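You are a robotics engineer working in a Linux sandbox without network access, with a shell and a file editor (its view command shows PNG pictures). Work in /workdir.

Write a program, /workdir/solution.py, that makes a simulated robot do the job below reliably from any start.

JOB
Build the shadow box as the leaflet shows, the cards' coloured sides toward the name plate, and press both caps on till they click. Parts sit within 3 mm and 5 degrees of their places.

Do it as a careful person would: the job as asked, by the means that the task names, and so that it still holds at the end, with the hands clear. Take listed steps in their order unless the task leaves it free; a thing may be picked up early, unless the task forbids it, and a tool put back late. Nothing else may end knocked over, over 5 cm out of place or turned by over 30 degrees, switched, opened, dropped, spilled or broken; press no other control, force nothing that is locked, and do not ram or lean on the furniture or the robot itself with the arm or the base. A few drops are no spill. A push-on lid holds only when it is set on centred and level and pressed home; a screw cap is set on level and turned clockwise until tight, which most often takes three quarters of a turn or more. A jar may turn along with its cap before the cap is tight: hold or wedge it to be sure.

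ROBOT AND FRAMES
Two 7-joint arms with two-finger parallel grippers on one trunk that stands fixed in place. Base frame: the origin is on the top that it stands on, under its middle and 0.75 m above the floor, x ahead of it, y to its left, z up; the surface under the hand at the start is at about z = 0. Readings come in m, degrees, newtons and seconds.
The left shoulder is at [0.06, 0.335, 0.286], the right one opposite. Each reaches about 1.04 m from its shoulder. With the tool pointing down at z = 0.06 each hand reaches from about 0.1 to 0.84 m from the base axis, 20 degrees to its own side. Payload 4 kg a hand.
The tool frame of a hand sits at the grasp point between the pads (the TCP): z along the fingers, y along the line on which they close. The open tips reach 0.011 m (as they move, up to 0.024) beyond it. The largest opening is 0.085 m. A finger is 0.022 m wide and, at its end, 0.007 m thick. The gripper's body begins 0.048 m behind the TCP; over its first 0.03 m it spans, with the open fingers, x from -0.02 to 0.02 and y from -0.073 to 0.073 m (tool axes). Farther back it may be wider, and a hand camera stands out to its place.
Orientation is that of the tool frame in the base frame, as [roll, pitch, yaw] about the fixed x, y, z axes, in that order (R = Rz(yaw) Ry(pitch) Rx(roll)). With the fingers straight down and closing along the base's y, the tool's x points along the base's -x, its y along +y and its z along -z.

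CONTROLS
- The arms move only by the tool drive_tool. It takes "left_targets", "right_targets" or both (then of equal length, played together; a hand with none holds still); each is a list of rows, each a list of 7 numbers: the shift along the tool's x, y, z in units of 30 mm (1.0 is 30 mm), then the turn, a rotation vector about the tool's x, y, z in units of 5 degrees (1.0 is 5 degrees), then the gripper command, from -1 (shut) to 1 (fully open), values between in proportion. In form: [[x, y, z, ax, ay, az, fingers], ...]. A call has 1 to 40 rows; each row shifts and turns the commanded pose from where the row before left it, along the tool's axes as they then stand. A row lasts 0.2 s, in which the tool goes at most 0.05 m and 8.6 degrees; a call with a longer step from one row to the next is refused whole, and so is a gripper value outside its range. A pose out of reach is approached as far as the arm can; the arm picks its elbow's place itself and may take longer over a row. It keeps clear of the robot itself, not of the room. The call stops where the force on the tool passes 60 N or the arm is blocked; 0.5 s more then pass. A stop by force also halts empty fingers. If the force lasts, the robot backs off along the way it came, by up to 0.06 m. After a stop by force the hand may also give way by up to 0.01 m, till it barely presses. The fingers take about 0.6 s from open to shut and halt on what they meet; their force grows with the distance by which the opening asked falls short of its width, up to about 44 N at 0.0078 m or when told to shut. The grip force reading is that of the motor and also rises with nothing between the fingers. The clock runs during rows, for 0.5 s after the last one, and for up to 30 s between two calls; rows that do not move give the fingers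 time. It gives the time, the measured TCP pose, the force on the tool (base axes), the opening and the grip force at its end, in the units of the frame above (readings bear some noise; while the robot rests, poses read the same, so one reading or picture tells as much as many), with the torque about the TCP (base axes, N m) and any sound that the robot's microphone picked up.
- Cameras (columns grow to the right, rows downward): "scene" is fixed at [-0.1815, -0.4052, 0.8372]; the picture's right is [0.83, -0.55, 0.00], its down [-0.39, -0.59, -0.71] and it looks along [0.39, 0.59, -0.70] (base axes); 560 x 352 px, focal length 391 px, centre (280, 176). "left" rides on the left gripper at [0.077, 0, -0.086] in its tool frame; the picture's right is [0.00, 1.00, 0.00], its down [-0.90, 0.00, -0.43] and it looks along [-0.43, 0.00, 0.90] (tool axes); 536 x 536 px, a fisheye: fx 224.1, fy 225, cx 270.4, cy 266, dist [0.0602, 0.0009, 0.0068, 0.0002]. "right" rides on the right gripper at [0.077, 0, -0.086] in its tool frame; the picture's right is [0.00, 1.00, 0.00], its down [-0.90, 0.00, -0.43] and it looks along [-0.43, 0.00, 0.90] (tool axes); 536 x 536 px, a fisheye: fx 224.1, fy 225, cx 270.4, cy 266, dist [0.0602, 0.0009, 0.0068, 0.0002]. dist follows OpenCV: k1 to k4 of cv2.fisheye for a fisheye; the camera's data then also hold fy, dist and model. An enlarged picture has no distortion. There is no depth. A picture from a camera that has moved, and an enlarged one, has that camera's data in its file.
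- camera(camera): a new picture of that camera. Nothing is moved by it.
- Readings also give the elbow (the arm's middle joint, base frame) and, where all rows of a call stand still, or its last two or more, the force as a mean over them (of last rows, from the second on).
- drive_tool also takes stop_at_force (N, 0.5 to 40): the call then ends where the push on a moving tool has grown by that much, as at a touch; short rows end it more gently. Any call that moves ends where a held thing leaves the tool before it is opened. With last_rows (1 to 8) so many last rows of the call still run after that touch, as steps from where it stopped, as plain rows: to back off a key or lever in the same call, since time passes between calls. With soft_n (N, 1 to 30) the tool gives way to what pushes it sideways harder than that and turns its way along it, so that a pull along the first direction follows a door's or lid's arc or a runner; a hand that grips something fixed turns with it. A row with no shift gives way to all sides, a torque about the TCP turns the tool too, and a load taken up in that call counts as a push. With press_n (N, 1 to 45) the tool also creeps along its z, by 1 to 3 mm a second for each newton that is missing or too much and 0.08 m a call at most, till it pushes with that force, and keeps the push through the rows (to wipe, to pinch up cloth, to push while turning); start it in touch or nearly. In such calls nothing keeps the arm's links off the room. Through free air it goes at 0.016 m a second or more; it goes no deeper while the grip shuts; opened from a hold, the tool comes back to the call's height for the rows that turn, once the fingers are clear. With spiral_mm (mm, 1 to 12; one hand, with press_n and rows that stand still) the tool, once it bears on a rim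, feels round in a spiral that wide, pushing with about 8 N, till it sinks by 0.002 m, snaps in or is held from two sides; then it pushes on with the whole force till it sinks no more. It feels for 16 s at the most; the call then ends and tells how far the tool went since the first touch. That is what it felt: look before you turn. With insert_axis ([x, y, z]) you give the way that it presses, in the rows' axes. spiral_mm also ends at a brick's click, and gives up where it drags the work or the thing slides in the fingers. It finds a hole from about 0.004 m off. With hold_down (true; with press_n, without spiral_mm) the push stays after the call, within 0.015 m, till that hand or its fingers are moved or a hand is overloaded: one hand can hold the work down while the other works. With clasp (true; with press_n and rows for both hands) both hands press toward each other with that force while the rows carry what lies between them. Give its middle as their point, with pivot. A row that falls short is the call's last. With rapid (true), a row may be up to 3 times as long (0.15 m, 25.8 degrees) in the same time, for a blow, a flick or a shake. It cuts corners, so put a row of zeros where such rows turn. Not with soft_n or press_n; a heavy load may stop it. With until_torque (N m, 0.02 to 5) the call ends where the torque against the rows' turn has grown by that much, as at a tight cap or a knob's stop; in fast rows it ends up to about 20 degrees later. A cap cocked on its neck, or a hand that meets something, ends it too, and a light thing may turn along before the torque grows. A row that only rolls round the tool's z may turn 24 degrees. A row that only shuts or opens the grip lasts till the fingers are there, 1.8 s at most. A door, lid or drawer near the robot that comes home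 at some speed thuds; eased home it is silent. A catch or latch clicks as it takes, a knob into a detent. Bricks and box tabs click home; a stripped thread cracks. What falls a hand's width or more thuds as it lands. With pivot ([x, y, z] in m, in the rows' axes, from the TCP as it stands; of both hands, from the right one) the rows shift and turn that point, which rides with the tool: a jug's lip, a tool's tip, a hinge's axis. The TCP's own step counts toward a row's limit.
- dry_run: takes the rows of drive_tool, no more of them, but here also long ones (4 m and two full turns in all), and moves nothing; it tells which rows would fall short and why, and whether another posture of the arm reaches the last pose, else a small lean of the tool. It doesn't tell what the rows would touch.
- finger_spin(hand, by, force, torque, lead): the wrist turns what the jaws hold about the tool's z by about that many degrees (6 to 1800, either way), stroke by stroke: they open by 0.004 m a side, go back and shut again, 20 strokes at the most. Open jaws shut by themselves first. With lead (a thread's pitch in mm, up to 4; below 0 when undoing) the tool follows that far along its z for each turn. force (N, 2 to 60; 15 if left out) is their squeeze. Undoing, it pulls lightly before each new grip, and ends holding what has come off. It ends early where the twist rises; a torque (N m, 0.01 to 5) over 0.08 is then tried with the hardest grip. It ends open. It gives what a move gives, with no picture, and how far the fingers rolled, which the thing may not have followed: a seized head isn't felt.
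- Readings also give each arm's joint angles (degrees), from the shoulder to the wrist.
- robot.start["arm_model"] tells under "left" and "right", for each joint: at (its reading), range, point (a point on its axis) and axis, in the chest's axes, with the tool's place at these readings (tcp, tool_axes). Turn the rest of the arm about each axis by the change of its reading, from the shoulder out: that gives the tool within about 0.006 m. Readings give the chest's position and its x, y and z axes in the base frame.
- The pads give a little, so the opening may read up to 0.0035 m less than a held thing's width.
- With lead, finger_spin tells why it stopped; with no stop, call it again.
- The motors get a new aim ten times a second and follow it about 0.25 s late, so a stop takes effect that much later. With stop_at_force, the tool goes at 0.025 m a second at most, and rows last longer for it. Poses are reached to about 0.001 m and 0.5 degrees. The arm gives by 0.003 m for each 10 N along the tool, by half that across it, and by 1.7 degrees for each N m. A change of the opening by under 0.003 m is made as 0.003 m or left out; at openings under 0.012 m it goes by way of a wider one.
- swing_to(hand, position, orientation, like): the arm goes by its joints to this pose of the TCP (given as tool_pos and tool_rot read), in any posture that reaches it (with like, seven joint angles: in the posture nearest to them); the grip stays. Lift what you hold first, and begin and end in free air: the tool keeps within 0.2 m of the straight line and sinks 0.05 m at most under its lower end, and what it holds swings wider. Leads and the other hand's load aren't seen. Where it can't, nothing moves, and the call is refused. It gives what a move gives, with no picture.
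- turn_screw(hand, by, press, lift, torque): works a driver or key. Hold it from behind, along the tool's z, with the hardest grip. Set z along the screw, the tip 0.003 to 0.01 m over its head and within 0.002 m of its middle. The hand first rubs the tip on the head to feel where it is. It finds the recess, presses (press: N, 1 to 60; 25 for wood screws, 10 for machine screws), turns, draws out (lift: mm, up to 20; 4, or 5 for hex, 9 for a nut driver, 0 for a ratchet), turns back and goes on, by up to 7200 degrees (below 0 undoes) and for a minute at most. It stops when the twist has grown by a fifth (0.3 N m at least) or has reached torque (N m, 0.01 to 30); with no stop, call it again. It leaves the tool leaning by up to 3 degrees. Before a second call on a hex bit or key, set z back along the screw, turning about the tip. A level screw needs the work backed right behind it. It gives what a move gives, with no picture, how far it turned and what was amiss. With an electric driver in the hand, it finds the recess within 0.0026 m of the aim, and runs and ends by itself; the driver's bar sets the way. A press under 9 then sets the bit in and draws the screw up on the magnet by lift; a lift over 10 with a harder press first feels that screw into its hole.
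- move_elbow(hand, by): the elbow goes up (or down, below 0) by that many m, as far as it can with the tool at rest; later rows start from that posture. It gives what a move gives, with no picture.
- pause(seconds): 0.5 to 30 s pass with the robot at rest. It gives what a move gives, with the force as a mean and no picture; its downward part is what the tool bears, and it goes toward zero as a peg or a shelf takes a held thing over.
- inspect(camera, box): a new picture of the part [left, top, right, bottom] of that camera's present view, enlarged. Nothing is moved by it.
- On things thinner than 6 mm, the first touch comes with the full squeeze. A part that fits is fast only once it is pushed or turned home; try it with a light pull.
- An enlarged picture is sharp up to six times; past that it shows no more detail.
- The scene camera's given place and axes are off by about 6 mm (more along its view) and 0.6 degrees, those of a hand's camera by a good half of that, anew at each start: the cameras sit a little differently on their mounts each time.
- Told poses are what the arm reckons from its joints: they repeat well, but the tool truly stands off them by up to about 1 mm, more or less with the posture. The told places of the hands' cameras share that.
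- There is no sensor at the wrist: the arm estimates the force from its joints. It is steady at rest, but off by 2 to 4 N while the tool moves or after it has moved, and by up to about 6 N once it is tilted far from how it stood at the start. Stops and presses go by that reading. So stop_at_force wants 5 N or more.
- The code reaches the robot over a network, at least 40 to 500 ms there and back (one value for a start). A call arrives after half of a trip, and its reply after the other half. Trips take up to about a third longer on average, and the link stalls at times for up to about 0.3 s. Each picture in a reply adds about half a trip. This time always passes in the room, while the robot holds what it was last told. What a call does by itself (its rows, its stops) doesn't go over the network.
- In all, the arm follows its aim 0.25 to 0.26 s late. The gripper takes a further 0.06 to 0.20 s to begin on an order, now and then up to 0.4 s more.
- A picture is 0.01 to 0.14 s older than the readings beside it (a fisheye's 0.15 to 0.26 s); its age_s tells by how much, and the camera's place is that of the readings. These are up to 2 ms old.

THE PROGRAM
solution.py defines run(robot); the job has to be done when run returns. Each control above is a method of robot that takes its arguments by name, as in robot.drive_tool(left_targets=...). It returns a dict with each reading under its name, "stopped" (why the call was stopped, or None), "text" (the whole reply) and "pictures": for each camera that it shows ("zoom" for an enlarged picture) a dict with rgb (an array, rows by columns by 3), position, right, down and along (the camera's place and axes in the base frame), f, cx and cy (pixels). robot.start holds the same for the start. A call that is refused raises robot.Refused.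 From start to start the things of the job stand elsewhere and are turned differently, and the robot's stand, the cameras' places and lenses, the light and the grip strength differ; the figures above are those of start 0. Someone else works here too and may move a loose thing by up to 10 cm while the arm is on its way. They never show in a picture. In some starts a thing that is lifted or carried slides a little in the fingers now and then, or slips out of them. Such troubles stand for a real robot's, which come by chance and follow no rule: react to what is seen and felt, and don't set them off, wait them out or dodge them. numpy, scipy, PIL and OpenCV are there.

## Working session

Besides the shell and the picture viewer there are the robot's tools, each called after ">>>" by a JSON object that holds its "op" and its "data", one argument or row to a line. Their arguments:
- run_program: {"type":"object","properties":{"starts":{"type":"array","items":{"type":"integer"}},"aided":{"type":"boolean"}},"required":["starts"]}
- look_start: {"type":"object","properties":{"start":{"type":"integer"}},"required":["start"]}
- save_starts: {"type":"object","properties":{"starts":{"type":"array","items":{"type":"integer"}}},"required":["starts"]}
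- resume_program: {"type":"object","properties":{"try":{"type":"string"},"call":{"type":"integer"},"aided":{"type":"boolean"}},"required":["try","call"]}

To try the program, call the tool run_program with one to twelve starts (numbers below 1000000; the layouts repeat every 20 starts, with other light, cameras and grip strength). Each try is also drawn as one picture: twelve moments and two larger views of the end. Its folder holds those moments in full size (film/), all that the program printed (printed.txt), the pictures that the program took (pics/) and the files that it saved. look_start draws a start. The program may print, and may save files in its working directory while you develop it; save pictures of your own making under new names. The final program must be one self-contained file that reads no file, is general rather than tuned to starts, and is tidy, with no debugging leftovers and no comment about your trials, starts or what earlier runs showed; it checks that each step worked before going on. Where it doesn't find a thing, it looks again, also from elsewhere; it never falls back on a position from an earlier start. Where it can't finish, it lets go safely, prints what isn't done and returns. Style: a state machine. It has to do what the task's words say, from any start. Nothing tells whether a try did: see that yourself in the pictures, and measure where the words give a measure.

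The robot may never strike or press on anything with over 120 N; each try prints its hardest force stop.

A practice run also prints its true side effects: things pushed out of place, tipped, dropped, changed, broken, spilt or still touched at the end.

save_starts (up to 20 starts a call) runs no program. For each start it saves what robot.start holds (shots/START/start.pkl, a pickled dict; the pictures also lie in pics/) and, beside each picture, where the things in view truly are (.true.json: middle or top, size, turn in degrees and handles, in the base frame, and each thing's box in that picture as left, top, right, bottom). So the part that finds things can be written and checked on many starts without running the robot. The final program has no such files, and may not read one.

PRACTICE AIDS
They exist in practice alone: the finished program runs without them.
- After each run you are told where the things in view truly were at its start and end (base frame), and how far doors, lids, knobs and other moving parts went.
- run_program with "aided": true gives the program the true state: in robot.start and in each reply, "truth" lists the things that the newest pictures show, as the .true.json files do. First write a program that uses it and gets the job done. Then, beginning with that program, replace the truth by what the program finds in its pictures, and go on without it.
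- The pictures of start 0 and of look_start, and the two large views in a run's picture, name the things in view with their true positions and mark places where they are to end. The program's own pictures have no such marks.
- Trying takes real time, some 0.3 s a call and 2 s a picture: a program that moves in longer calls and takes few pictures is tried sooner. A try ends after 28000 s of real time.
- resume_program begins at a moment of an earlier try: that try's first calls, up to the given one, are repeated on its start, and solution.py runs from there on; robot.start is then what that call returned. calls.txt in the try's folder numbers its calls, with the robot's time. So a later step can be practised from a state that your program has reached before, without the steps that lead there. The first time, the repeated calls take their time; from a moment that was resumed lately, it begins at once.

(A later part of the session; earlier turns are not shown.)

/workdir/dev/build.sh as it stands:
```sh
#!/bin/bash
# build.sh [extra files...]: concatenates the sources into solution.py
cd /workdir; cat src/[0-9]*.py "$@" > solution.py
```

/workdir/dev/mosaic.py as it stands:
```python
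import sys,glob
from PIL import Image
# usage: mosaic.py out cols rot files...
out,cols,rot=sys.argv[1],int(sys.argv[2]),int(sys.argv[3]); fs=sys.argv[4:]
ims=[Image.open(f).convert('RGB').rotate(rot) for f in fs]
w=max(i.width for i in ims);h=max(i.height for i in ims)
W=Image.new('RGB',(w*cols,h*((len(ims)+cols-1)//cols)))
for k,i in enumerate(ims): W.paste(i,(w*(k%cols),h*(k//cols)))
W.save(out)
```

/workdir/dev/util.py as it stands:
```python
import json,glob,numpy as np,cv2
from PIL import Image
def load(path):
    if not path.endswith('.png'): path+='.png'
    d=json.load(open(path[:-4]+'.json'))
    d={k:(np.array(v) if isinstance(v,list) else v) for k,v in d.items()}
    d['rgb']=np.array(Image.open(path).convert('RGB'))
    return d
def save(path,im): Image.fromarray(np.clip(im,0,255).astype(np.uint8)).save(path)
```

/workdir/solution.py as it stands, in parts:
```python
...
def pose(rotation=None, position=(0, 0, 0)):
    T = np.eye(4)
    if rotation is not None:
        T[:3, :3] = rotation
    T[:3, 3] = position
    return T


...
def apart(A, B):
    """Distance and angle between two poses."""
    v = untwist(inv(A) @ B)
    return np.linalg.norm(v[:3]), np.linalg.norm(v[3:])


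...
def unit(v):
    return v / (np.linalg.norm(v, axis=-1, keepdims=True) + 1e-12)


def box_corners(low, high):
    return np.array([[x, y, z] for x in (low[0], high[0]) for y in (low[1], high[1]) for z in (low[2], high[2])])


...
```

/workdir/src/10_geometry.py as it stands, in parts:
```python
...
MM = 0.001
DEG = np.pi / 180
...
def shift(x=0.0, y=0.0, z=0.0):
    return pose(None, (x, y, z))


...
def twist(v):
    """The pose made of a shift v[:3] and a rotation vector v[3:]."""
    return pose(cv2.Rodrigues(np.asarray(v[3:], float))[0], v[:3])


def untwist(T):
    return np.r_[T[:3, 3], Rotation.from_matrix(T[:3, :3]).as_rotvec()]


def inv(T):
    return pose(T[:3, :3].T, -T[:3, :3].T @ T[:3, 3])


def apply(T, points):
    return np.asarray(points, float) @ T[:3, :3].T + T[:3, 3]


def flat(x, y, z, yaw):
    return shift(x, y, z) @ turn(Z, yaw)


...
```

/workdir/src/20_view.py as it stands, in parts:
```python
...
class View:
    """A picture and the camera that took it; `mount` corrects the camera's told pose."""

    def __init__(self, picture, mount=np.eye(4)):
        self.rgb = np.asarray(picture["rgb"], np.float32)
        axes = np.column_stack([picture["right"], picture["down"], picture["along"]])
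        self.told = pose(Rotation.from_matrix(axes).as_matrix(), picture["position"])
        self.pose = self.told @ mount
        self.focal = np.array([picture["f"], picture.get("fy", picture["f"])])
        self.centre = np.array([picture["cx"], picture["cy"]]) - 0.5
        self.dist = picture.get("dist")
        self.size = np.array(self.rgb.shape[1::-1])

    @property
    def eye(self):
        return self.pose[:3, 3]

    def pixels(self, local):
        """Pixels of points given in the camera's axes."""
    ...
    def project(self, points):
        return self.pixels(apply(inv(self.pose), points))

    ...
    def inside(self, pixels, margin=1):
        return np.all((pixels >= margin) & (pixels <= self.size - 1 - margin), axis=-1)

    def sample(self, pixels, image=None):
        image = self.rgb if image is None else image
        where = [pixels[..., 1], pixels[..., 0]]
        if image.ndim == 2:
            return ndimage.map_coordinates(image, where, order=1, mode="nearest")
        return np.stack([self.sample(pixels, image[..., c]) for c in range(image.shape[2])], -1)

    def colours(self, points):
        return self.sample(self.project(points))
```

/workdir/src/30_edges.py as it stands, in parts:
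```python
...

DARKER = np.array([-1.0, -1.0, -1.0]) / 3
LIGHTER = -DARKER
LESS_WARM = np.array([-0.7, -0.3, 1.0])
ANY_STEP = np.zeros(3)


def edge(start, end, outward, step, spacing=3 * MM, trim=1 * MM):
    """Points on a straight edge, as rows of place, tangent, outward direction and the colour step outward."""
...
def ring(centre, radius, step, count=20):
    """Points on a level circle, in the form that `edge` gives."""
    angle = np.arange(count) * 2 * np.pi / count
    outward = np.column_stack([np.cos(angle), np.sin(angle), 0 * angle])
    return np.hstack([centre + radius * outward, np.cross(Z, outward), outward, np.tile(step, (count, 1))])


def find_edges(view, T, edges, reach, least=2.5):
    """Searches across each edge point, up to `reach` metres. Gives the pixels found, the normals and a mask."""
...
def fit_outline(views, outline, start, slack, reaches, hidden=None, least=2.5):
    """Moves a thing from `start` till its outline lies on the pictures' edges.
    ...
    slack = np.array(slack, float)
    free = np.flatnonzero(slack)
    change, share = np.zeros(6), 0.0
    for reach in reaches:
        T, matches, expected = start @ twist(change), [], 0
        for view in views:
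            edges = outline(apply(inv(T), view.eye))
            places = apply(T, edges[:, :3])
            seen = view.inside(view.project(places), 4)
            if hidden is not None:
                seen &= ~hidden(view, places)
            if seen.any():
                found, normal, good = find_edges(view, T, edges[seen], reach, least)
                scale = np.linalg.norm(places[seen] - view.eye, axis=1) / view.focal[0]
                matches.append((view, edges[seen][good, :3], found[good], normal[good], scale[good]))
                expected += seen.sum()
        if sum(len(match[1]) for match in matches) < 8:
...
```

>>> {"op": "run_program", "data": {
  "starts": [10],
  "aided": true
}}

```text
start 10: the program ran to its end; ended at 159 s after 59 calls; force stops 0; side effects: none; picture: runs/008_start10/film.png
truly, at the start (base frame, m): shadow box frame middle [0.253, 0.025, 0.071], turned 85.0 degrees; blue sky card middle [0.381, 0.253, 0.063], turned -101.0 degrees; pink ridge card middle [0.24, 0.28, 0.063], turned -101.0 degrees; orange ridge card middle [0.31, 0.267, 0.063], turned -101.0 degrees; red ridge card middle [0.169, 0.294, 0.063], turned -101.0 degrees; purple ridge card middle [0.346, 0.26, 0.063], turned -101.0 degrees; teal ridge card middle [0.204, 0.287, 0.063], turned -101.0 degrees; gold window card middle [0.275, 0.274, 0.063], turned -101.0 degrees; frosted roof middle [0.313, -0.259, 0.028], turned -105.0 degrees; gold pin cap middle [0.212, -0.202, 0.018], turned -105.0 degrees; gold pin cap middle [0.197, -0.26, 0.018], turned -105.0 degrees; shadow box leaflet middle [0.55, 0.048, 0.133], turned -90.0 degrees; card stand middle [0.275, 0.274, 0.015], turned -101.0 degrees; teal t-shirt middle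 [0.275, 0.581, 0.032], its own corners (two of the hem, then the upper outer ends) [[0.354, 0.585, 0.001], [0.282, 0.577, 0.001], [0.226, 0.679, 0.001], [0.33, 0.504, 0.001]], the middle of its top edge [0.191, 0.604, 0.005], 20% lying open; roof board middle [0.289, -0.253, 0.008], turned -105.0 degrees
truly, at the end (base frame, m): shadow box frame middle [0.253, 0.025, 0.071], turned 85.0 degrees; blue sky card middle [0.381, 0.253, 0.063], turned -101.0 degrees; pink ridge card middle [0.24, 0.28, 0.063], turned -101.0 degrees; orange ridge card middle [0.31, 0.267, 0.063], turned -101.0 degrees; red ridge card middle [0.169, 0.294, 0.063], turned -101.0 degrees; purple ridge card middle [0.346, 0.26, 0.063], turned -101.0 degrees; teal ridge card middle [0.204, 0.287, 0.063], turned -101.0 degrees; gold window card middle [0.275, 0.274, 0.063], turned -101.0 degrees; frosted roof middle [0.313, -0.259, 0.028], turned -105.0 degrees; gold pin cap middle [0.212, -0.202, 0.018], turned -105.0 degrees; gold pin cap middle [0.197, -0.26, 0.018], turned -105.0 degrees; shadow box leaflet middle [0.55, 0.048, 0.133], turned -90.0 degrees; card stand middle [0.275, 0.274, 0.015], turned -101.0 degrees; teal t-shirt middle [0.275, 0.581, 0.032], its own corners (two of the hem, then the upper outer ends) [[0.354, 0.585, 0.001], [0.282, 0.577, 0.001], [0.226, 0.679, 0.001], [0.33, 0.504, 0.001]], the middle of its top edge [0.191, 0.604, 0.005], 20% lying open; roof board middle [0.289, -0.253, 0.008], turned -105.0 degrees
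g [ 0.1   0.34  0.42  0.21 -0.1  -0.18] [69.6, 35.2, -2.5, 62.0, 9.6, 106.5, 18.7] None 66.0
    [ 0.05  0.24  0.33  0.21 -0.1  -0.18]
   cam [-0.18  0.07 -0.11 -0.   -0.01 -0.04] [622.2 622.2]
left swing [-0.33 -0.34 -0.66  0.17  0.    0.1 ] [82.2, 0.7, 1.2, 104.8, 15.6, 72.9, -85.3] None 73.6
    [-0.26 -0.34 -0.54  0.17  0.    0.1 ]
   cam [ 0.81 -0.24 -0.11  0.03 -0.13 -0.06] [675.5 675.5]
left swing [ 0.2  0.2  0.4  0.   0.2 -0.2] [-26.3, 3.3, 4.6, 93.4, -0.2, 83.5, -149.2] None 80.7
right swing [ 0.06  0.26  0.2  -0.1   0.1   0.2 ] [59.9, 12.9, -3.8, 89.4, 1.1, 77.8, -64.0] None 86.3
    [ 0.26  0.36  0.   -0.1   0.1   0.2 ]
   cam [-0.94 -0.77 -0.48  0.05 -0.08  0.02] [601.9 601.9]
right swing [-0.45  0.12  0.   -0.2  -0.1   0.1 ] [62.8, 12.7, -0.1, 89.6, 0.2, 77.8, 7.0] None 92.2
    [-0.48  0.02  0.   -0.2  -0.1   0.1 ]
   cam [-0.31 -0.73 -0.65  0.13 -0.06  0.02] [579.2 579.2]
right swing [-0.03  0.25 -0.2   0.2  -0.   -0.2 ] [62.2, 12.6, -0.9, 89.6, 0.4, 77.6, -132.9] None 101.5
    [-0.03  0.25 -0.3   0.2  -0.   -0.3 ]
   cam [-0.92 -0.13 -0.1  -0.   -0.09  0.04] [538.1 538.1]
right swing [-0.24  0.06  0.5  -0.2   0.1   0.1 ] [61.9, 16.5, -1.2, 100.0, 0.6, 63.7, -63.4] None 107.3
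    [-0.24 -0.04  0.3  -0.2   0.1   0.1 ]
   cam [-0.95 -0.81 -0.39 -0.01 -0.09  0.03] [416.5 416.5]
right swing [-0.44  0.16  0.45 -0.04 -0.3  -0.09] [40.5, 32.7, -1.6, 66.5, -15.9, 99.7, -42.0] None 111.3
    [-0.53  0.16  0.5  -0.04 -0.2  -0.09]
   cam [-0.93 -0.59 -0.59  0.02 -0.09  0.01] [543.4 543.4]
right swing [ 0.25 -0.14  0.15  0.21  0.    0.18] [32.9, -9.0, -2.9, 119.6, -24.9, 56.8, 65.6] None 118.9
    [ 0.34 -0.04  0.19  0.21  0.    0.18]
   cam [-0.29 -0.79 -0.61  0.12  0.01  0.01] [678.7 678.7]
right swing [ 0.24 -0.26  0.02  0.17  0.1  -0.27] [33.7, -9.2, -2.5, 119.7, -24.4, 56.4, -114.6] None 130.2
    [ 0.11 -0.26 -0.02  0.17  0.1  -0.27]
   cam [-0.62 -0.35 -0.06 -0.07 -0.09  0.04] [622.2 622.2]
right swing [ 0.31 -0.04  0.03 -0.13 -0.    0.1 ] [77.2, 7.8, -5.7, 97.1, 16.3, 73.9, -87.4] None 134.5
    [ 0.31 -0.04  0.03 -0.05 -0.    0.19]
   cam [-0.9  -0.98 -0.73  0.01 -0.08  0.05] [675.5 675.5]
0 [ 0.43 -0.11  0.22  0.    0.   -0.01]
1 [ 0.18 -0.1  -0.02  0.   -0.1   0.09]
0 [ 0.04  0.01 -0.11  0.   -0.1   0.09]
1 [ 0.81 -0.07  0.12 -0.   -0.1  -0.01]
0 [ 0.41 -0.19  0.16 -0.   -0.1  -0.01]
1 [ 0.71 -0.07  0.05 -0.   -0.1  -0.11]
2 [ 0.52 -0.59  0.11 -0.   -0.1  -0.11]
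2 [ 0.82 -0.1  -0.05  0.   -0.1   0.29]
2 [ 0.17 -0.74  0.17 -0.   -0.1  -0.21]
```

```bash
cd /workdir; head -24 runs/008_start10/printed.txt | grep -v "^    \[" ; cat > dev/geo2.py <<'E'
import sys; sys.path.insert(0,'dev'); sys.path.insert(0,'.')
from util import *; from solution import *
import pickle
fs=sorted(glob.glob('runs/008_start10/pics/*zoom.png'))
V=[View(load(f)) for f in fs]
F0=flat(0.253,0.025,0,85*DEG)@shift(y=0.011)
names=['H','wi','ri','ro','pitch','rh','yb','yf','wy','Hr','px','pz','pr','fz','fy']
g0=np.array([122,82,75,81,18,6,70,70,72,122,90,142,2,10,94.0])
def model(g,eye):
    H,wi,ri,ro,pitch,rh,yb,yf,wy,Hr,px,pz,pr,fz,fy=g*MM
    E=[];wo=0.098
    for s in (-1,1):
        if s*eye[0]<wo: E.append(edge((s*wo,-0.07,H),(s*wo,-0.02,H),s*X,LIGHTER));E.append(edge((s*wo,0.02,H),(s*wo,0.07,H),s*X,LIGHTER))
        for t in (-1,1):
            if t*eye[1]<0.07: E.append(edge((s*0.083,t*wy,H),(s*0.097,t*wy,H),t*Y,ANY_STEP,spacing=2*MM)[:5])
        for k in range(8):
            c=(k-3.5)*pitch; a,b=c-rh,c+rh
            if k==0:a=-yf
            if k==7:b=yb
            E.append(edge((s*ro,a,Hr),(s*ro,b,Hr),s*X,DARKER,spacing=1)[:2])
            E.append(edge((s*ri,a,Hr),(s*ri,b,Hr),-s*X,DARKER,spacing=1)[:2])
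            for yy,t in ((a,-1),(b,1)):
                E.append(edge((s*0.0755,yy,Hr),(s*0.0805,yy,Hr),t*Y,DARKER,spacing=1,trim=1.5*MM))
        E.append(ring(np.array([s*px,0,pz]),pr,DARKER,12))
    E.append(edge((-0.04,0.072,fz),(0.04,0.072,fz),Y,LIGHTER,spacing=0.01))
    E.append(edge((-0.04,-fy,fz),(0.04,-fy,fz),-Y,LIGHTER,spacing=0.01))
    return np.vstack(E)
if __name__=='__main__':
    Ts=[]
    for v in V:
        T,sh=fit_outline([v],lambda e:model(g0,e),F0,[.006,.006,.006,.01,.01,.02],np.array([7,5,3,2,1,1])*MM); Ts.append(T)
        print(np.round(untwist(inv(F0)@T)*[1e3,1e3,1e3,57,57,57],2),round(sh,2))
    pickle.dump(Ts,open('/tmp/Ts.pkl','wb'))
    out=[]
    for i in (0,4,9,13):
        v=V[i]; im=cv2.resize(v.rgb,None,fx=2,fy=2,interpolation=cv2.INTER_CUBIC).clip(0,255).astype(np.uint8).copy()
        for p in v.project(apply(Ts[i],model(g0,apply(inv(Ts[i]),v.eye))[:,:3])): cv2.circle(im,tuple(int(x) for x in (p*2+1)),1,(0,255,0),-1)
        out.append(im)
    save('/tmp/m.png',np.hstack(out[:2]))
E
python3 dev/geo2.py
```

```text
right swing [-0.3  0.2 -0.2 -0.1 -0.1 -0. ] [-12.0, -0.1, 10.9, 96.8, -0.2, 83.2, -157.1] None 15.5
left swing [-0.54 -0.04  0.4   0.    0.   -0.1 ] [54.6, 6.8, -4.9, 97.0, 0.6, 76.3, -59.7] None 21.4
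   cam [ 0.27 -0.01 -0.45  0.05 -0.11  0.01] [600.5 600.5]
left swing [-0.33 -0.45  0.3  -0.1  -0.    0.1 ] [58.6, 6.6, -0.4, 97.1, 0.1, 76.2, -128.9] None 27.2
   cam [ 0.61 -0.03 -0.13  0.08 -0.04 -0.05] [580.2 580.2]
left swing [ 0.01  0.15  0.4  -0.1   0.2   0.  ] [56.1, 6.6, -3.0, 97.1, 0.3, 76.1, 10.8] None 36.5
   cam [-0.05 -0.08 -0.3  -0.04 -0.08 -0.06] [538.9 538.9]
left swing [-0.44  0.16  0.6   0.   -0.2   0.2 ] [58.2, 10.8, -0.7, 107.7, -0.1, 61.7, -58.7] None 42.3
   cam [ 0.63 -0.06 -0.33  0.02 -0.11 -0.08] [414.5 414.5]
left swing [-0.07 -0.04 -0.16  0.1  -0.1   0.  ] [36.5, 27.9, -0.8, 74.3, -14.6, 97.9, -36.7] None 46.4
   cam [ 0.73  0.07 -0.11  0.04 -0.16 -0.06] [547.8 547.8]
left swing [-0.15  0.06  0.07 -0.18 -0.2   0.18] [71.9, 35.0, 2.3, 62.2, 7.5, 106.1, -158.9] None 54.8
   cam [ 0.48  0.02 -0.24  0.16 -0.03 -0.  ] [677.8 677.8]
left swing [ 0.1   0.34  0.42  0.21 -0.1  -0.18] [69.6, 35.2, -2.5, 62.0, 9.6, 106.5, 18.7] None 66.0
   cam [-0.18  0.07 -0.11 -0.   -0.01 -0.04] [622.2 622.2]
left swing [-0.33 -0.34 -0.66  0.17  0.    0.1 ] [82.2, 0.7, 1.2, 104.8, 15.6, 72.9, -85.3] None 73.6
[ 0.03  1.51  5.91  0.31  0.1  -0.03] 0.61
[-0.2  -0.63  5.86 -0.01 -0.02 -0.05] 0.64
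[ 1.57  1.4   6.14  0.36 -0.01 -0.  ] 0.62
[-0.    0.72  5.89  0.24  0.18 -0.02] 0.56
[-0.12  1.31  6.27  0.36  0.02  0.01] 0.6
[-0.49 -1.42  5.69 -0.24  0.22 -0.14] 0.66
[ 1.8   0.42  6.7   0.07 -0.18  0.06] 0.56
[-0.19  1.35  5.49  0.21  0.11 -0.07] 0.68
[-0.31  2.01  0.78  0.15  0.14  0.  ] 0.59
[-0.6   0.18  1.1  -0.09 -0.2  -0.01] 0.68
[1.16 2.06 0.88 0.36 0.22 0.02] 0.62
[ 0.15  2.33  0.89  0.12  0.08 -0.02] 0.52
[ 0.22  4.16  2.4   0.22 -0.01  0.09] 0.59
[ 1.59 -0.12  0.81 -0.29  0.08 -0.1 ] 0.68
[3.63 1.95 1.79 0.15 0.12 0.14] 0.53
[-0.35 -0.17  0.72 -0.07  0.14 -0.08] 0.67
```

View /tmp/m.png

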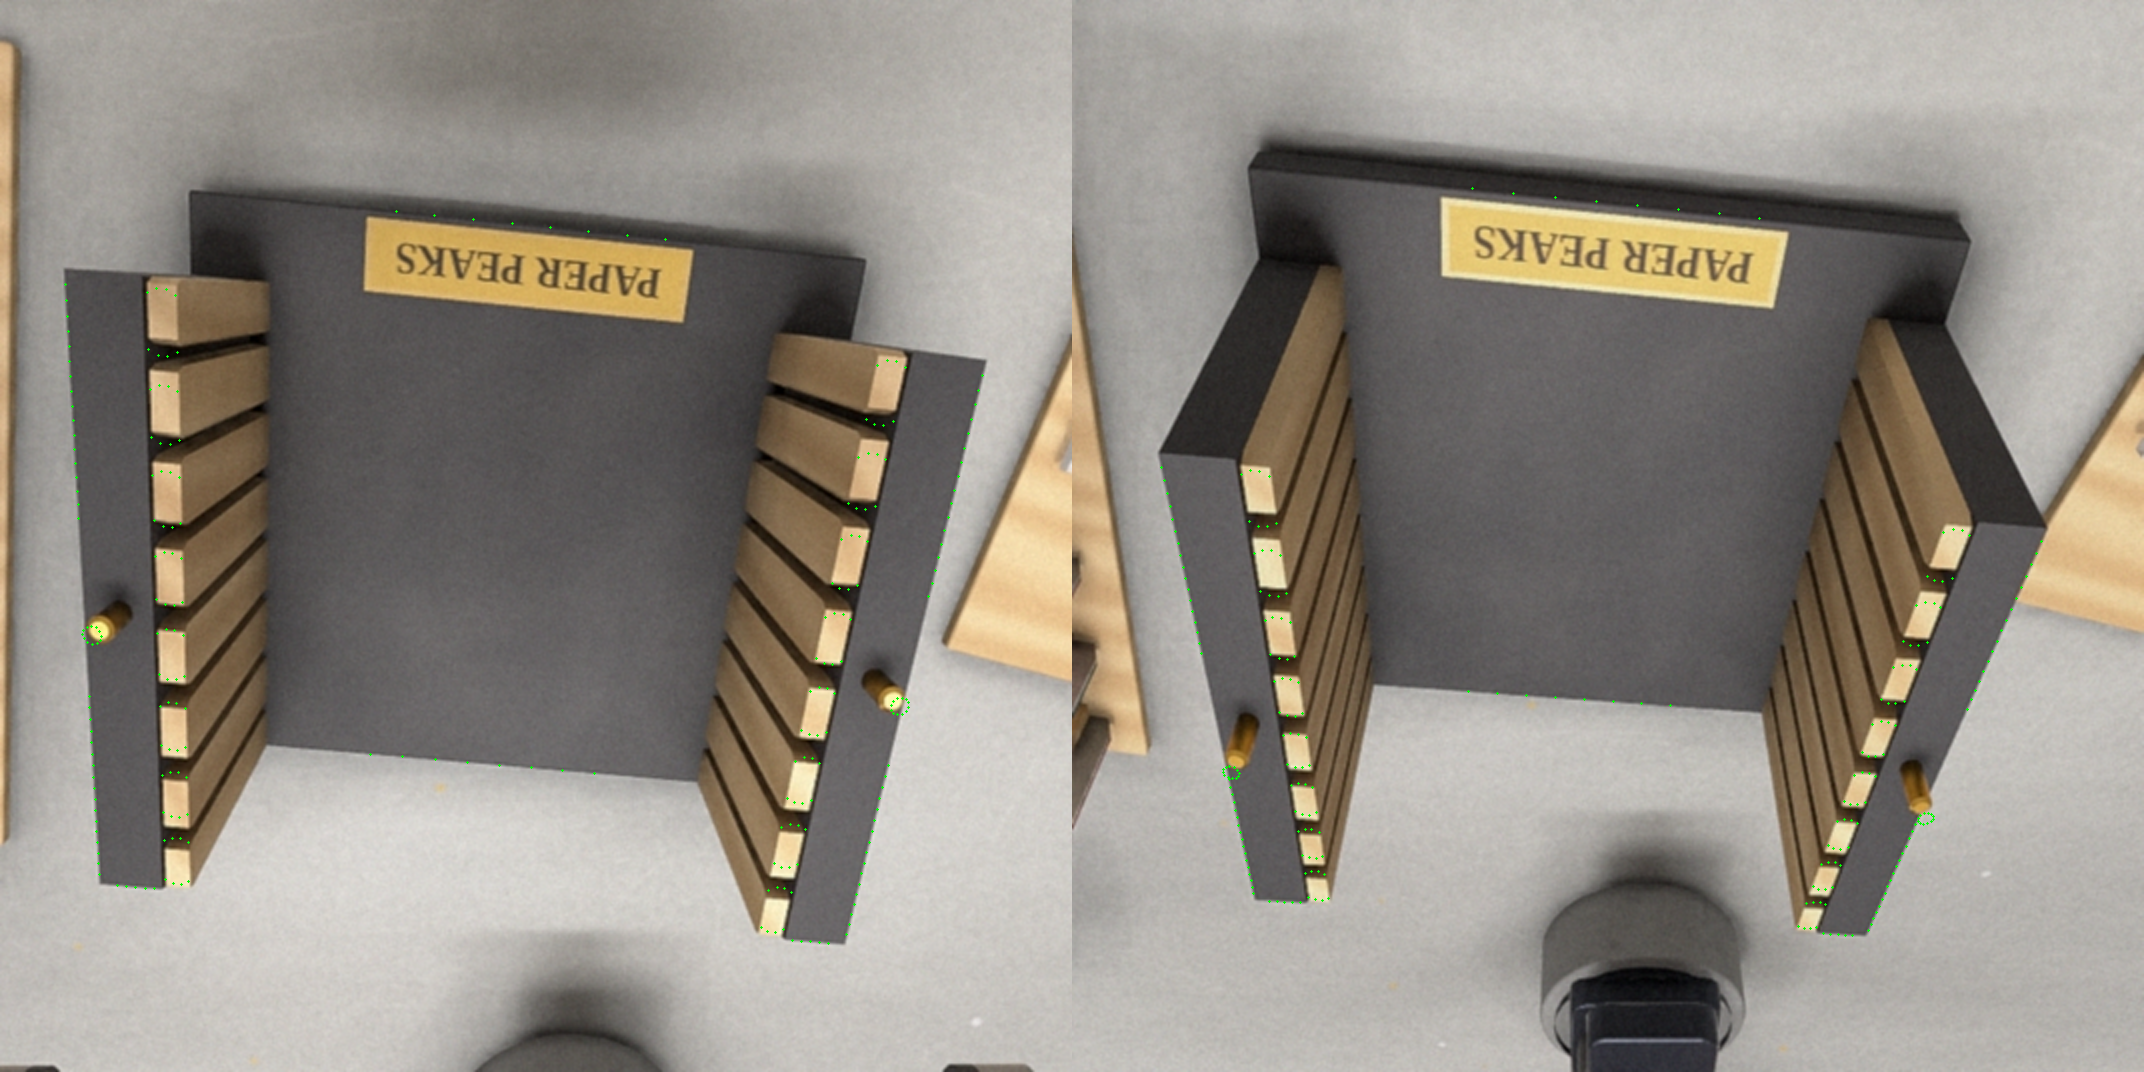

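```bash
cd /workdir; cat > dev/geo3.py <<'E'
import sys; sys.path.insert(0,'dev'); sys.path.insert(0,'.')
from geo2 import *
g=np.array([126,82,75,81,19.5,6.5,72,72,72,126,90,142,2,12,94.0])
Ts=[]
for v in V:
    T,sh=fit_outline([v],lambda e:model(g,e),F0,[.006,.006,.006,.01,.01,.02],np.array([7,5,3,2,1,1])*MM); Ts.append(T)
free=[i for i,n in enumerate(names) if n not in ('H','wi')]
for reach in (2.5,2,1.5,1,0.8,0.7):
    M=[]
    for v,T in zip(V,Ts):
        eye=apply(inv(T),v.eye); E=model(g,eye)
        found,normal,good=find_edges(v,T,E,reach*MM); M.append((eye,found,normal,good))
    def res(x):
        gg=g.copy(); gg[free]=x[:len(free)]; out=[]
        for i,(v,T,(eye,found,normal,good)) in enumerate(zip(V,Ts,M)):
            TT=T@twist(x[len(free)+6*i:][:6]*MM)
            out.append(np.sum((v.project(apply(TT,model(gg,eye)[:,:3]))-found)*normal,-1)[good])
        return np.concatenate(out)
    x0=np.r_[g[free],np.zeros(6*len(V))]
    # block jacobian by hand
    from scipy.sparse import lil_matrix
    n=[m[3].sum() for m in M]; S=lil_matrix((sum(n),len(x0)),dtype=int); S[:,:len(free)]=1; o=0
    for i,k in enumerate(n): S[o:o+k,len(free)+6*i:len(free)+6*i+6]=1; o+=k
    r=least_squares(res,x0,loss='cauchy',f_scale=0.4,jac_sparsity=S,diff_step=None,max_nfev=12,x_scale='jac')
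    g[free]=r.x[:len(free)]; Ts=[T@twist(r.x[len(free)+6*i:][:6]*MM) for i,T in enumerate(Ts)]
    print(reach,dict(zip(names,g.round(2).tolist())),np.median(np.abs(r.fun)))
pickle.dump((Ts,g),open('/tmp/Ts.pkl','wb'))
for T in Ts: print(np.round(untwist(inv(F0@shift(z=.126))@T@shift(z=.126))*[1e3,1e3,1e3,57,57,57],2))
E
time python3 dev/geo3.py
```

```text
bash:  1432 Killed                     python3 dev/geo3.py

real	0m5.657s
user	0m2.541s
sys	0m2.662s
```

```bash
cd /workdir; cat >> dev/util.py <<'E'
def bundle(V,Ts,g,free,model,reaches,lib,pose_sigma=None,tol=0.4):
    """joint fit of geometry g[free] (mm) and one pose per view"""
    MM=1e-3; nf=len(free); g=g.copy(); Ts=list(Ts)
    for reach in reaches:
        M=[]
        for v,T in zip(V,Ts):
            eye=lib.apply(lib.inv(T),v.eye); found,normal,good=lib.find_edges(v,T,model(g,eye),reach*MM); M.append((eye,found,normal,good))
        for it in range(4):
            N=nf+6*len(V); A=np.eye(N)*1e-3; b=np.zeros(N); allr=[]
            for i,(v,T,(eye,found,normal,good)) in enumerate(zip(V,Ts,M)):
                def res(x):
                    gg=g.copy(); gg[free]+=x[:nf]
                    return np.sum((v.project(lib.apply(T@lib.twist(x[nf:]*MM),model(gg,eye)[:,:3]))-found)*normal,-1)[good]
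                r=res(np.zeros(nf+6)); J=np.column_stack([(res(e*1e-3)-r)/1e-3 for e in np.eye(nf+6)])
                w=1/(1+(r/(tol*max(1,reach)))**2); idx=np.r_[np.arange(nf),nf+6*i+np.arange(6)]
                A[np.ix_(idx,idx)]+=J.T@(J*w[:,None]); b[idx]+=J.T@(w*r); allr.append(r)
            x=-np.linalg.solve(A,b); g[free]+=x[:nf]; Ts=[T@lib.twist(x[nf+6*i:][:6]*MM) for i,T in enumerate(Ts)]
        print(reach,g.round(2).tolist(),np.median(np.abs(np.concatenate(allr))).round(3))
    return g,Ts
E
cat > dev/geo3.py <<'E'
import sys; sys.path.insert(0,'dev'); sys.path.insert(0,'.')
from geo2 import *
import solution
g=np.array([126,82,75,81,19.5,6.5,72,72,72,126,90,142,2,12,94.0])
Ts=[]
for v in V:
    T,sh=fit_outline([v],lambda e:model(g,e),F0,[.006,.006,.006,.01,.01,.02],np.array([7,5,3,2,1,1])*MM); Ts.append(T)
free=[i for i,n in enumerate(names) if n not in ('H','wi')]
print(names)
g,Ts=bundle(V,Ts,g,free,model,(2.5,2,1.5,1,0.8,0.7),solution)
pickle.dump((Ts,g),open('/tmp/Ts.pkl','wb'))
for T in Ts: print(np.round(untwist(inv(F0@shift(z=.126))@T@shift(z=.126))*[1e3,1e3,1e3,57,57,57],2))
E
time python3 dev/geo3.py
```

```text
['H', 'wi', 'ri', 'ro', 'pitch', 'rh', 'yb', 'yf', 'wy', 'Hr', 'px', 'pz', 'pr', 'fz', 'fy']
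2.5 [126.0, 82.0, 74.64, 80.83, 19.03, 6.43, 70.81, 70.97, 71.99, 125.96, 89.52, 141.74, 1.98, 14.92, 94.13] 0.082
2 [126.0, 82.0, 74.63, 80.84, 19.02, 6.43, 70.79, 70.92, 71.99, 125.99, 89.52, 141.81, 1.99, 14.87, 94.16] 0.068
1.5 [126.0, 82.0, 74.62, 80.83, 19.02, 6.42, 70.79, 70.9, 71.98, 126.02, 89.53, 141.93, 1.99, 14.87, 94.14] 0.063
1 [126.0, 82.0, 74.62, 80.83, 19.02, 6.42, 70.8, 70.88, 71.98, 126.04, 89.54, 142.01, 1.99, 14.89, 94.11] 0.06
0.8 [126.0, 82.0, 74.62, 80.83, 19.02, 6.42, 70.8, 70.88, 71.98, 126.05, 89.54, 142.02, 1.99, 14.89, 94.11] 0.059
0.7 [126.0, 82.0, 74.62, 80.83, 19.02, 6.42, 70.8, 70.88, 71.98, 126.05, 89.54, 142.02, 1.99, 14.89, 94.11] 0.059
[ 0.28  0.8   2.09  0.2   0.16 -0.03]
[-0.14 -0.52  1.83 -0.12  0.16 -0.03]
[ 1.45  0.71  2.15  0.25 -0.17 -0.02]
[ 0.35  0.23  2.02  0.18  0.15 -0.01]
[-0.07  0.33  2.42  0.25  0.02  0.01]
[-0.06 -0.89  1.83 -0.25  0.2  -0.13]
[ 1.3   0.28  2.63  0.08 -0.33  0.04]
[ 0.09  0.93  1.68  0.29  0.19 -0.08]
[ 0.05  1.71 -3.06 -0.01  0.22  0.01]
[-0.94  0.45 -2.88 -0.22 -0.08  0.01]
[ 1.56  1.36 -3.06  0.27  0.14  0.02]
[ 0.41  2.03 -3.03  0.    0.19 -0.  ]
[ 0.23  3.61 -1.47  0.06  0.02  0.09]
[ 1.68  0.52 -3.17 -0.31 -0.04 -0.09]
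[ 3.77  1.65 -2.3   0.17 -0.02  0.12]
[ 0.01 -0.02 -3.12  0.    0.24 -0.08]
real	0m17.165s
user	0m17.095s
sys	0m0.144s
```

```bash
cd /workdir; cat > dev/geo4.py <<'E'
import sys; sys.path.insert(0,'dev'); sys.path.insert(0,'.')
from geo2 import *
import re
Ts,g=pickle.load(open('/tmp/Ts.pkl','rb'))
cams=[np.array([float(x) for x in re.search(r'\[(.*?)\]',l).group(1).split()])/[1e3,1e3,1e3,57,57,57] for l in open('runs/008_start10/printed.txt') if l.strip().startswith('cam')]
S=np.array([1e3,1e3,1e3,57.3,57.3,57.3])
np.set_printoptions(suppress=True,linewidth=150)
top=shift(z=0.126)
for h,idx in (('left',range(8)),('right',range(8,16))):
  for mode in ('cam','tool'):
    rel=[inv(V[i].pose)@Ts[i] for i in idx]
    told=[V[i].told if mode=='cam' else V[i].told@inv(twist(cams[i])) for i in idx]
    def res(x,full=False):
        Fm=F0@top@twist(x[6:]); r=np.array([untwist(inv(Fm)@t@twist(x[:6])@c@top)*S for t,c in zip(told,rel)])
        return r if full else (r*[1,1,1,3,3,3]).ravel()
    r=least_squares(res,np.zeros(12))
    print(h,mode,'mount',(r.x[:6]*S).round(2),'frame',(r.x[6:]*S).round(2)); print(res(r.x,True).round(2))
E
python3 dev/geo4.py
```

```text
left cam mount [ 0.56  0.18  0.29  0.24 -0.25  0.12] frame [ 0.81 -0.21  1.57 -0.   -0.06 -0.25]
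[[ 0.12  0.16  0.01 -0.03  0.02  0.  ]
 [ 0.07 -0.   -0.25 -0.02 -0.06 -0.  ]
 [ 0.07  0.02  0.06 -0.01  0.03  0.01]
 [-0.08 -0.1  -0.06 -0.05  0.02  0.01]
 [-0.21 -0.04 -0.02  0.02 -0.01 -0.02]
 [ 0.15 -0.01  0.21  0.02  0.03 -0.01]
 [-0.08 -0.19  0.18 -0.   -0.03  0.01]
 [-0.04  0.15 -0.13  0.07 -0.    0.  ]]
left tool mount [ 0.87  0.07  0.63  0.29 -0.29  0.07] frame [ 0.6   0.04  0.98 -0.01  0.02 -0.22]
[[-0.04  0.13 -0.15 -0.02 -0.01  0.06]
 [ 0.08  0.1  -0.08  0.   -0.1  -0.03]
 [-0.15  0.21 -0.06  0.01  0.06 -0.01]
 [ 0.16 -0.2  -0.14 -0.07  0.02 -0.01]
 [-0.24 -0.12  0.11  0.02  0.    0.04]
 [-0.11 -0.03  0.11  0.03  0.07  0.01]
 [ 0.13 -0.1   0.17 -0.02 -0.06 -0.03]
 [ 0.18  0.01  0.04  0.05  0.02 -0.02]]
right cam mount [ 1.34  0.94 -5.24 -0.04 -0.37  0.18] frame [ 0.56  0.58  2.2   0.07 -0.05 -0.31]
[[-0.03 -0.03 -0.07 -0.01  0.02 -0.01]
 [-0.23 -0.07  0.12 -0.03 -0.06 -0.01]
 [ 0.07 -0.06 -0.08 -0.01  0.04 -0.  ]
 [-0.01  0.19 -0.03 -0.   -0.01 -0.02]
 [ 0.39 -0.22  0.52  0.05 -0.02 -0.  ]
 [-0.03  0.23 -0.16 -0.02  0.08  0.03]
 [-0.01  0.35 -0.31  0.01 -0.02  0.03]
 [-0.16 -0.39  0.    0.01 -0.03 -0.02]]
right tool mount [ 0.73  0.36 -5.32 -0.01 -0.38  0.17] frame [-0.14  0.89  1.8   0.06  0.02 -0.24]
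[[-0.02  0.02  0.07  0.01  0.   -0.01]
 [-0.32 -0.09  0.19 -0.03 -0.03 -0.03]
 [-0.04 -0.01  0.06  0.03  0.03  0.01]
 [ 0.05  0.01  0.12 -0.04 -0.03 -0.02]
 [ 0.35 -0.25  0.54  0.04 -0.05  0.01]
 [-0.01  0.31 -0.37  0.    0.1  -0.02]
 [ 0.07  0.38 -0.44  0.02  0.02  0.06]
 [-0.08 -0.37 -0.17 -0.02 -0.04 -0.01]]
```

```bash
cd /workdir
python3 - <<'E'
s=open('/workdir/src/20_view.py').read()
s=s.replace('''    """A picture and the camera that took it; `mount` corrects the camera's told pose."""

    def __init__(self, picture, mount=np.eye(4)):
        self.rgb = np.asarray(picture["rgb"], np.float32)
        axes = np.column_stack([picture["right"], picture["down"], picture["along"]])
        self.told = pose(Rotation.from_matrix(axes).as_matrix(), picture["position"])
        self.pose = self.told @ mount
''','''    """A picture and the camera that took it. For a hand's camera, `tool` and `gap` tell where the fingers are."""

    def __init__(self, picture, camera=None, tool=None, gap=0.0):
        rgb = np.asarray(picture["rgb"], np.float32)
        self.image = np.dstack([rgb, rgb.min(2)])
        axes = np.column_stack([picture["right"], picture["down"], picture["along"]])
        self.pose = pose(Rotation.from_matrix(axes).as_matrix(), picture["position"]) if camera is None else camera
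        self.tool, self.gap = tool, gap
''').replace("self.rgb.shape","rgb.shape").replace("image = self.rgb if","image = self.image if").replace("return self.sample(self.project(points))","return self.sample(self.project(points))[..., :3]")
s+='''
    def shows(self, points):
        """Which points lie within the picture and not behind the hand's own fingers."""
        local = apply(inv(self.pose), points)
        seen = self.inside(self.pixels(local), 3) & (unit(local)[..., 2] > (0.1 if self.dist is None else 0.45))
        if self.tool is not None:
            eye, points = apply(inv(self.tool), self.eye), apply(inv(self.tool), points)
            share = (eye[0] - 13 * MM) / np.maximum(eye[0] - points[..., 0], 1e-6)
            crossing = eye + (points - eye) * np.minimum(share, 10)[..., None]
            behind_tips = finger_reach(self.gap) + 3 * MM - crossing[..., 2]
            sideways = np.abs(crossing[..., 1]) - self.gap / 2
            on_finger = (sideways < 10 * MM + 0.8 * behind_tips) & (sideways > -2 * MM - 1.2 * np.maximum(behind_tips - 40 * MM, 0))
            seen &= ~((share < 1) & (behind_tips > 0) & on_finger)
        return seen

    def tones(self):
        """Maps of what the picture's pixels look like, measured against the table's grey."""
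        rgb = cv2.GaussianBlur(self.image[..., :3], (0, 0), 0.7)
        brightness = rgb.mean(2)
        plain = (np.ptp(rgb, axis=2) < 0.3 * brightness) & (brightness > 70) & (rgb.max(2) < 250)
        grey = np.median(rgb[plain], 0) if plain.mean() > 0.02 else np.full(3, 170.0)
        red, green, blue = np.moveaxis(rgb / grey, 2, 0) + 0.02
        level = (red + green + blue) / 3
        yellowish = ramp(green / red, 0.62, 0.70) * ramp(green / red, 1.08, 1.0) * ramp(level, 0.2, 0.35)
        vivid = ramp(1 - np.minimum(np.minimum(red, green), blue) / np.maximum(np.maximum(red, green), blue), 0.14, 0.28)
        white = self.image[..., 3] / grey.mean()
        return {"dark": ramp(level, 0.75, 0.6) * (1 - vivid),
                "pale": ramp(level, 0.6, 0.75) * (1 - vivid),
                "vivid": vivid * ramp(level, 0.1, 0.25),
                "wood": yellowish * ramp(blue / red, 0.86, 0.74),
                "gold": yellowish * ramp(blue / red, 0.47, 0.39),
                "line": ramp(cv2.morphologyEx(white, cv2.MORPH_TOPHAT, np.ones((5, 5))), 0.05, 0.35)}


def ramp(value, zero, one):
    return np.clip((value - zero) / (one - zero), 0, 1)


def finger_reach(gap):
    """How far the fingertips stand beyond the TCP at an opening."""
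    return 24 * MM - 13 * MM * (gap / 0.085) ** 2


def search(view, layers, yaws, area, count=1, cell=2.5 * MM):
    """The best places for a thing that stands level, as (score, pose) pairs.

    Each layer is (height, tone, weight, rectangles); a rectangle is (x0, x1, y0, y1) in the thing's axes. The score is
    the weighted mean of the tones over the rectangles.
    """
    tones = view.tones()
    xs, ys = np.arange(area[0], area[1], cell), np.arange(area[2], area[3], cell)
    grid = np.stack(np.meshgrid(xs, ys), -1)
    half = int(max(np.hypot(max(map(abs, r[:2])), max(map(abs, r[2:]))) for layer in layers for r in layer[3]) / cell) + 2
    fine = (np.arange(3 * (2 * half + 1)) - 3 * half - 1) * cell / 3
    plans = []
    for z, tone, weight, rectangles in layers:
        points = np.dstack([grid, np.full(grid.shape[:2], z)])
        plan = np.where(view.shows(points), view.sample(view.project(points), tones[tone]), 0.25)
        stencil = sum(np.outer((fine >= y0) & (fine <= y1), (fine >= x0) & (fine <= x1)) for x0, x1, y0, y1 in rectangles)
        stencil = cv2.resize((stencil > 0).astype(np.float32), (2 * half + 1,) * 2, interpolation=cv2.INTER_AREA)
        plans.append((plan.astype(np.float32), stencil * weight / stencil.sum()))
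    best, best_yaw = np.full(grid.shape[:2], -np.inf), np.zeros(grid.shape[:2])
    for yaw in yaws:
        spin = cv2.getRotationMatrix2D((half, half), -np.degrees(yaw), 1)
        score = sum(cv2.filter2D(plan, -1, cv2.warpAffine(stencil, spin, stencil.shape), borderType=cv2.BORDER_CONSTANT)
                    for plan, stencil in plans)
        best_yaw[score > best] = yaw
        best = np.maximum(best, score)
    found = []
    for _ in range(count):
        row, column = np.unravel_index(best.argmax(), best.shape)
        found.append((best[row, column], flat(xs[column], ys[row], 0, best_yaw[row, column])))
        best[np.linalg.norm(grid - grid[row, column], axis=-1) < 14 * MM] = -np.inf
    return found
'''
open('/workdir/src/20_view.py','w').write(s)
s=open('/workdir/src/30_edges.py').read()
s=s.replace('''DARKER = np.array([-1.0, -1.0, -1.0]) / 3
LIGHTER = -DARKER
LESS_WARM = np.array([-0.7, -0.3, 1.0])
ANY_STEP = np.zeros(3)
''','''# Colour steps across an edge, as weights on red, green, blue and the least of the three.
DARKER = np.array([-1.0, -1.0, -1.0, 0.0]) / 3
LIGHTER = -DARKER
LESS_WARM = np.array([-0.7, -0.3, 1.0, 0.0])
LESS_WHITE = np.array([0.0, 0.0, 0.0, -1.0])
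ANY_STEP = np.zeros(4)
''').replace("seen = view.inside(view.project(places), 4)","seen = view.shows(places)")
open('/workdir/src/30_edges.py','w').write(s)
E
cat > src/40_parts.py <<'E'


# ------------------------------------------------------------------ the frame
# Its axes: x across the walls, y from the name plate to the back, the origin on the table between the pins.

WALL_TOP, FLOOR, PIN_TOP = 126.5 * MM, 15.4 * MM, 142.5 * MM
WALL_OUT, WALL_END, APRON = 98 * MM, 72 * MM, 94.1 * MM
RIB_IN, RIB_OUT, RIB_HALF, RIB_END = 74.6 * MM, 80.8 * MM, 6.42 * MM, 70.85 * MM
SLOT_PITCH, PIN_X = 19 * MM, 89.5 * MM
RIB_SPANS = [(max(y - RIB_HALF, -RIB_END), min(y + RIB_HALF, RIB_END)) for y in (np.arange(8) - 3.5) * SLOT_PITCH]
RIB_SPANS[0], RIB_SPANS[-1] = (-RIB_END, RIB_SPANS[0][1]), (RIB_SPANS[-1][0], RIB_END)
FRAME_BOX = box_corners((-0.106, -0.082, 0.11), (0.106, 0.082, 0.14))
FRAME_LAYERS = [
    (WALL_TOP, "dark", 0.35, [(-0.096, -0.084, -0.07, 0.07), (0.084, 0.096, -0.07, 0.07)]),
    (WALL_TOP, "wood", 0.45, [(x - 0.003, x + 0.003, *span) for x in (-0.0777, 0.0777) for span in RIB_SPANS]),
    (WALL_TOP, "wood", -0.3, [(x - 0.003, x + 0.003, y - 0.002, y + 0.002)
                              for x in (-0.079, 0.079) for y in (np.arange(7) - 3) * SLOT_PITCH]),
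    (FLOOR, "wood", 0.2, [(-0.042, 0.042, -0.09, -0.073)])]


def frame_outline(eye):
    edges = []
    for side in (-1, 1):
        x = side * X
        if side * eye[0] < WALL_OUT:
            edges += [edge((side * WALL_OUT, end * 0.02, WALL_TOP), (side * WALL_OUT, end * 0.07, WALL_TOP), x, ANY_STEP, 5 * MM)
                      for end in (-1, 1)]
        edges += [edge((side * 0.083, end * WALL_END, WALL_TOP), (side * 0.097, end * WALL_END, WALL_TOP), end * Y, ANY_STEP)
                  for end in (-1, 1) if end * eye[1] < WALL_END]
        inner, outer = side * RIB_IN, side * RIB_OUT
        for near, far in RIB_SPANS:
            edges += [edge((outer, near, WALL_TOP), (outer, far, WALL_TOP), x, DARKER, 4 * MM, 2 * MM),
                      edge((inner, near, WALL_TOP), (inner, far, WALL_TOP), -x, DARKER, 8 * MM, 3 * MM),
                      edge((inner, near, WALL_TOP), (outer, near, WALL_TOP), -Y, DARKER, trim=2 * MM),
                      edge((inner, far, WALL_TOP), (outer, far, WALL_TOP), Y, DARKER, trim=2 * MM)]
        edges.append(ring(np.array([side * PIN_X, 0, PIN_TOP]), 2 * MM, DARKER, 8))
    return np.vstack(edges)


def slot_pose(index):
    """Where the middle of a card's top edge belongs; slot 0 is at the back."""
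    return shift(y=(3 - index) * SLOT_PITCH, z=FLOOR + CARD_HEIGHT)


# ------------------------------------------------------------------ the cards
# A card's axes: x along its top edge, y toward its white back, the origin in the middle of the top edge.

CARD_HALF, CARD_HEIGHT, CARD_THICKNESS = 80 * MM, 110 * MM, 3 * MM
STAND_PITCH, STAND_FLOOR = 36 * MM, 8 * MM
STAND_TOP = STAND_FLOOR + CARD_HEIGHT
CARD_HUES = {"blue": 207, "pink": 340, "orange": 24, "red": 355, "purple": 272, "teal": 182, "gold": 46}
LEAFLET_ORDER = list(CARD_HUES)


def stand_layers(slots):
    """The looks of the stand with cards in the given slots, which count from -3 to 3."""
    return [(STAND_TOP, "line", 0.7, [(-0.078, 0.078, k * STAND_PITCH - 0.002, k * STAND_PITCH + 0.002) for k in slots]),
            (STAND_FLOOR, "vivid", 0.3, [(-0.088, 0.088, -0.123, 0.123)])]
E
dev/build.sh; cat >> dev/util.py <<'E'
def truths(s):
    things={}
    for c in ['scene','right','left']:
        for t in json.load(open(f'shots/{s}/pics/000_{c}.true.json'))['things']: things[(t['name'],tuple(t['centre']))]=t
    return list(things.values())
E
cat > dev/t_search.py <<'E'
import sys,time; sys.path.insert(0,'dev'); sys.path.insert(0,'.')
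from util import *; from solution import *
import pickle
for s in range(20):
    d=pickle.load(open(f'shots/{s}/start.pkl','rb')); tr={t['name']:t for t in truths(s)}; line=f'{s:2d}'
    for h in ('left','right'):
        T=pose(Rotation.from_euler('xyz',d[h+'_tool_rot'],degrees=True).as_matrix(),d[h+'_tool_pos'])
        v=View(d['pictures'][h],None,T,0.085); t0=time.time()
        sc,F=search(v,FRAME_LAYERS,np.arange(0,360,4)*DEG,(0.0,0.6,-0.35,0.45))[0]
        f=tr['shadow box frame']; G=flat(*f['centre'][:2],0,f['yaw']*DEG)@shift(y=0.011); a=apart(F,G)
        line+=f' | {h} frame {sc:.2f} {a[0]*1e3:4.0f}mm {a[1]/DEG:3.0f}deg d={np.linalg.norm(v.eye[:2]-G[:2,3]):.2f} {time.time()-t0:.1f}s'
        if h=='left':
            sc,F=search(v,stand_layers(range(-3,4)),np.arange(0,180,2)*DEG,(0.0,0.65,-0.1,0.7))[0]
            f=tr['card stand']; G=flat(*f['centre'][:2],0,f['yaw']*DEG+np.pi); a=apart(F,G)
            line+=f' stand {sc:.2f} {a[0]*1e3:4.0f}mm {a[1]/DEG:3.0f}deg'
    print(line)
E
python3 dev/t_search.py
```

```text
 0 | left frame 0.38  268mm 179deg d=0.46 1.0s stand 0.45    3mm   0deg | right frame 0.46   11mm   5deg d=0.13 1.0s
 1 | left frame 0.65   12mm   0deg d=0.26 1.0s stand 0.56    7mm   0deg | right frame 0.42  233mm  56deg d=0.29 1.0s
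 2 | left frame 0.47  257mm 164deg d=0.40 1.0s stand 0.56    8mm   0deg | right frame 0.58    9mm   0deg d=0.08 1.1s
 3 | left frame 0.50  209mm  51deg d=0.33 1.1s stand 0.47    5mm   1deg | right frame 0.57    2mm   3deg d=0.11 1.1s
 4 | left frame 0.39  213mm 103deg d=0.32 1.1s stand 0.51    4mm   0deg | right frame 0.61    8mm   1deg d=0.20 1.1s
 5 | left frame 0.49    0mm   2deg d=0.27 1.0s stand 0.51    3mm   0deg | right frame 0.42    3mm   2deg d=0.28 1.1s
 6 | left frame 0.66    4mm   0deg d=0.24 1.0s stand 0.58    9mm   1deg | right frame 0.63   12mm   0deg d=0.18 1.1s
 7 | left frame 0.61   10mm   0deg d=0.45 1.1s stand 0.57    6mm   1deg | right frame 0.63    9mm   0deg d=0.09 1.1s
 8 | left frame 0.64    7mm   2deg d=0.21 1.0s stand 0.50    5mm   1deg | right frame 0.45    9mm   6deg d=0.20 1.0s
 9 | left frame 0.48    3mm   4deg d=0.31 1.0s stand 0.57    3mm   0deg | right frame 0.57    6mm   0deg d=0.11 1.0s
10 | left frame 0.48  248mm 179deg d=0.40 1.0s stand 0.51    3mm   1deg | right frame 0.51    5mm   1deg d=0.08 1.0s
11 | left frame 0.47  273mm  66deg d=0.43 1.0s stand 0.41    9mm   0deg | right frame 0.57    3mm   2deg d=0.07 1.1s
12 | left frame 0.51   13mm   2deg d=0.24 1.1s stand 0.56    5mm   1deg | right frame 0.50    8mm   2deg d=0.12 1.1s
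13 | left frame 0.61    5mm   1deg d=0.28 1.1s stand 0.50    3mm   1deg | right frame 0.51    3mm   5deg d=0.12 1.1s
14 | left frame 0.43  220mm   3deg d=0.40 1.1s stand 0.50    8mm   0deg | right frame 0.58    7mm   1deg d=0.14 1.1s
15 | left frame 0.54   10mm   6deg d=0.23 1.1s stand 0.56    2mm   1deg | right frame 0.57    9mm   2deg d=0.25 1.1s
16 | left frame 0.45  229mm 161deg d=0.34 1.1s stand 0.45    6mm   1deg | right frame 0.50    8mm   5deg d=0.18 1.2s
17 | left frame 0.64    2mm   2deg d=0.19 1.1s stand 0.47   41mm   0deg | right frame 0.56    1mm   2deg d=0.26 1.1s
18 | left frame 0.47  190mm 124deg d=0.40 1.1s stand 0.53    6mm   0deg | right frame 0.46    2mm   4deg d=0.19 1.1s
19 | left frame 0.48  200mm  30deg d=0.43 1.1s stand 0.48    4mm   1deg | right frame 0.41    6mm   6deg d=0.18 1.1s
```

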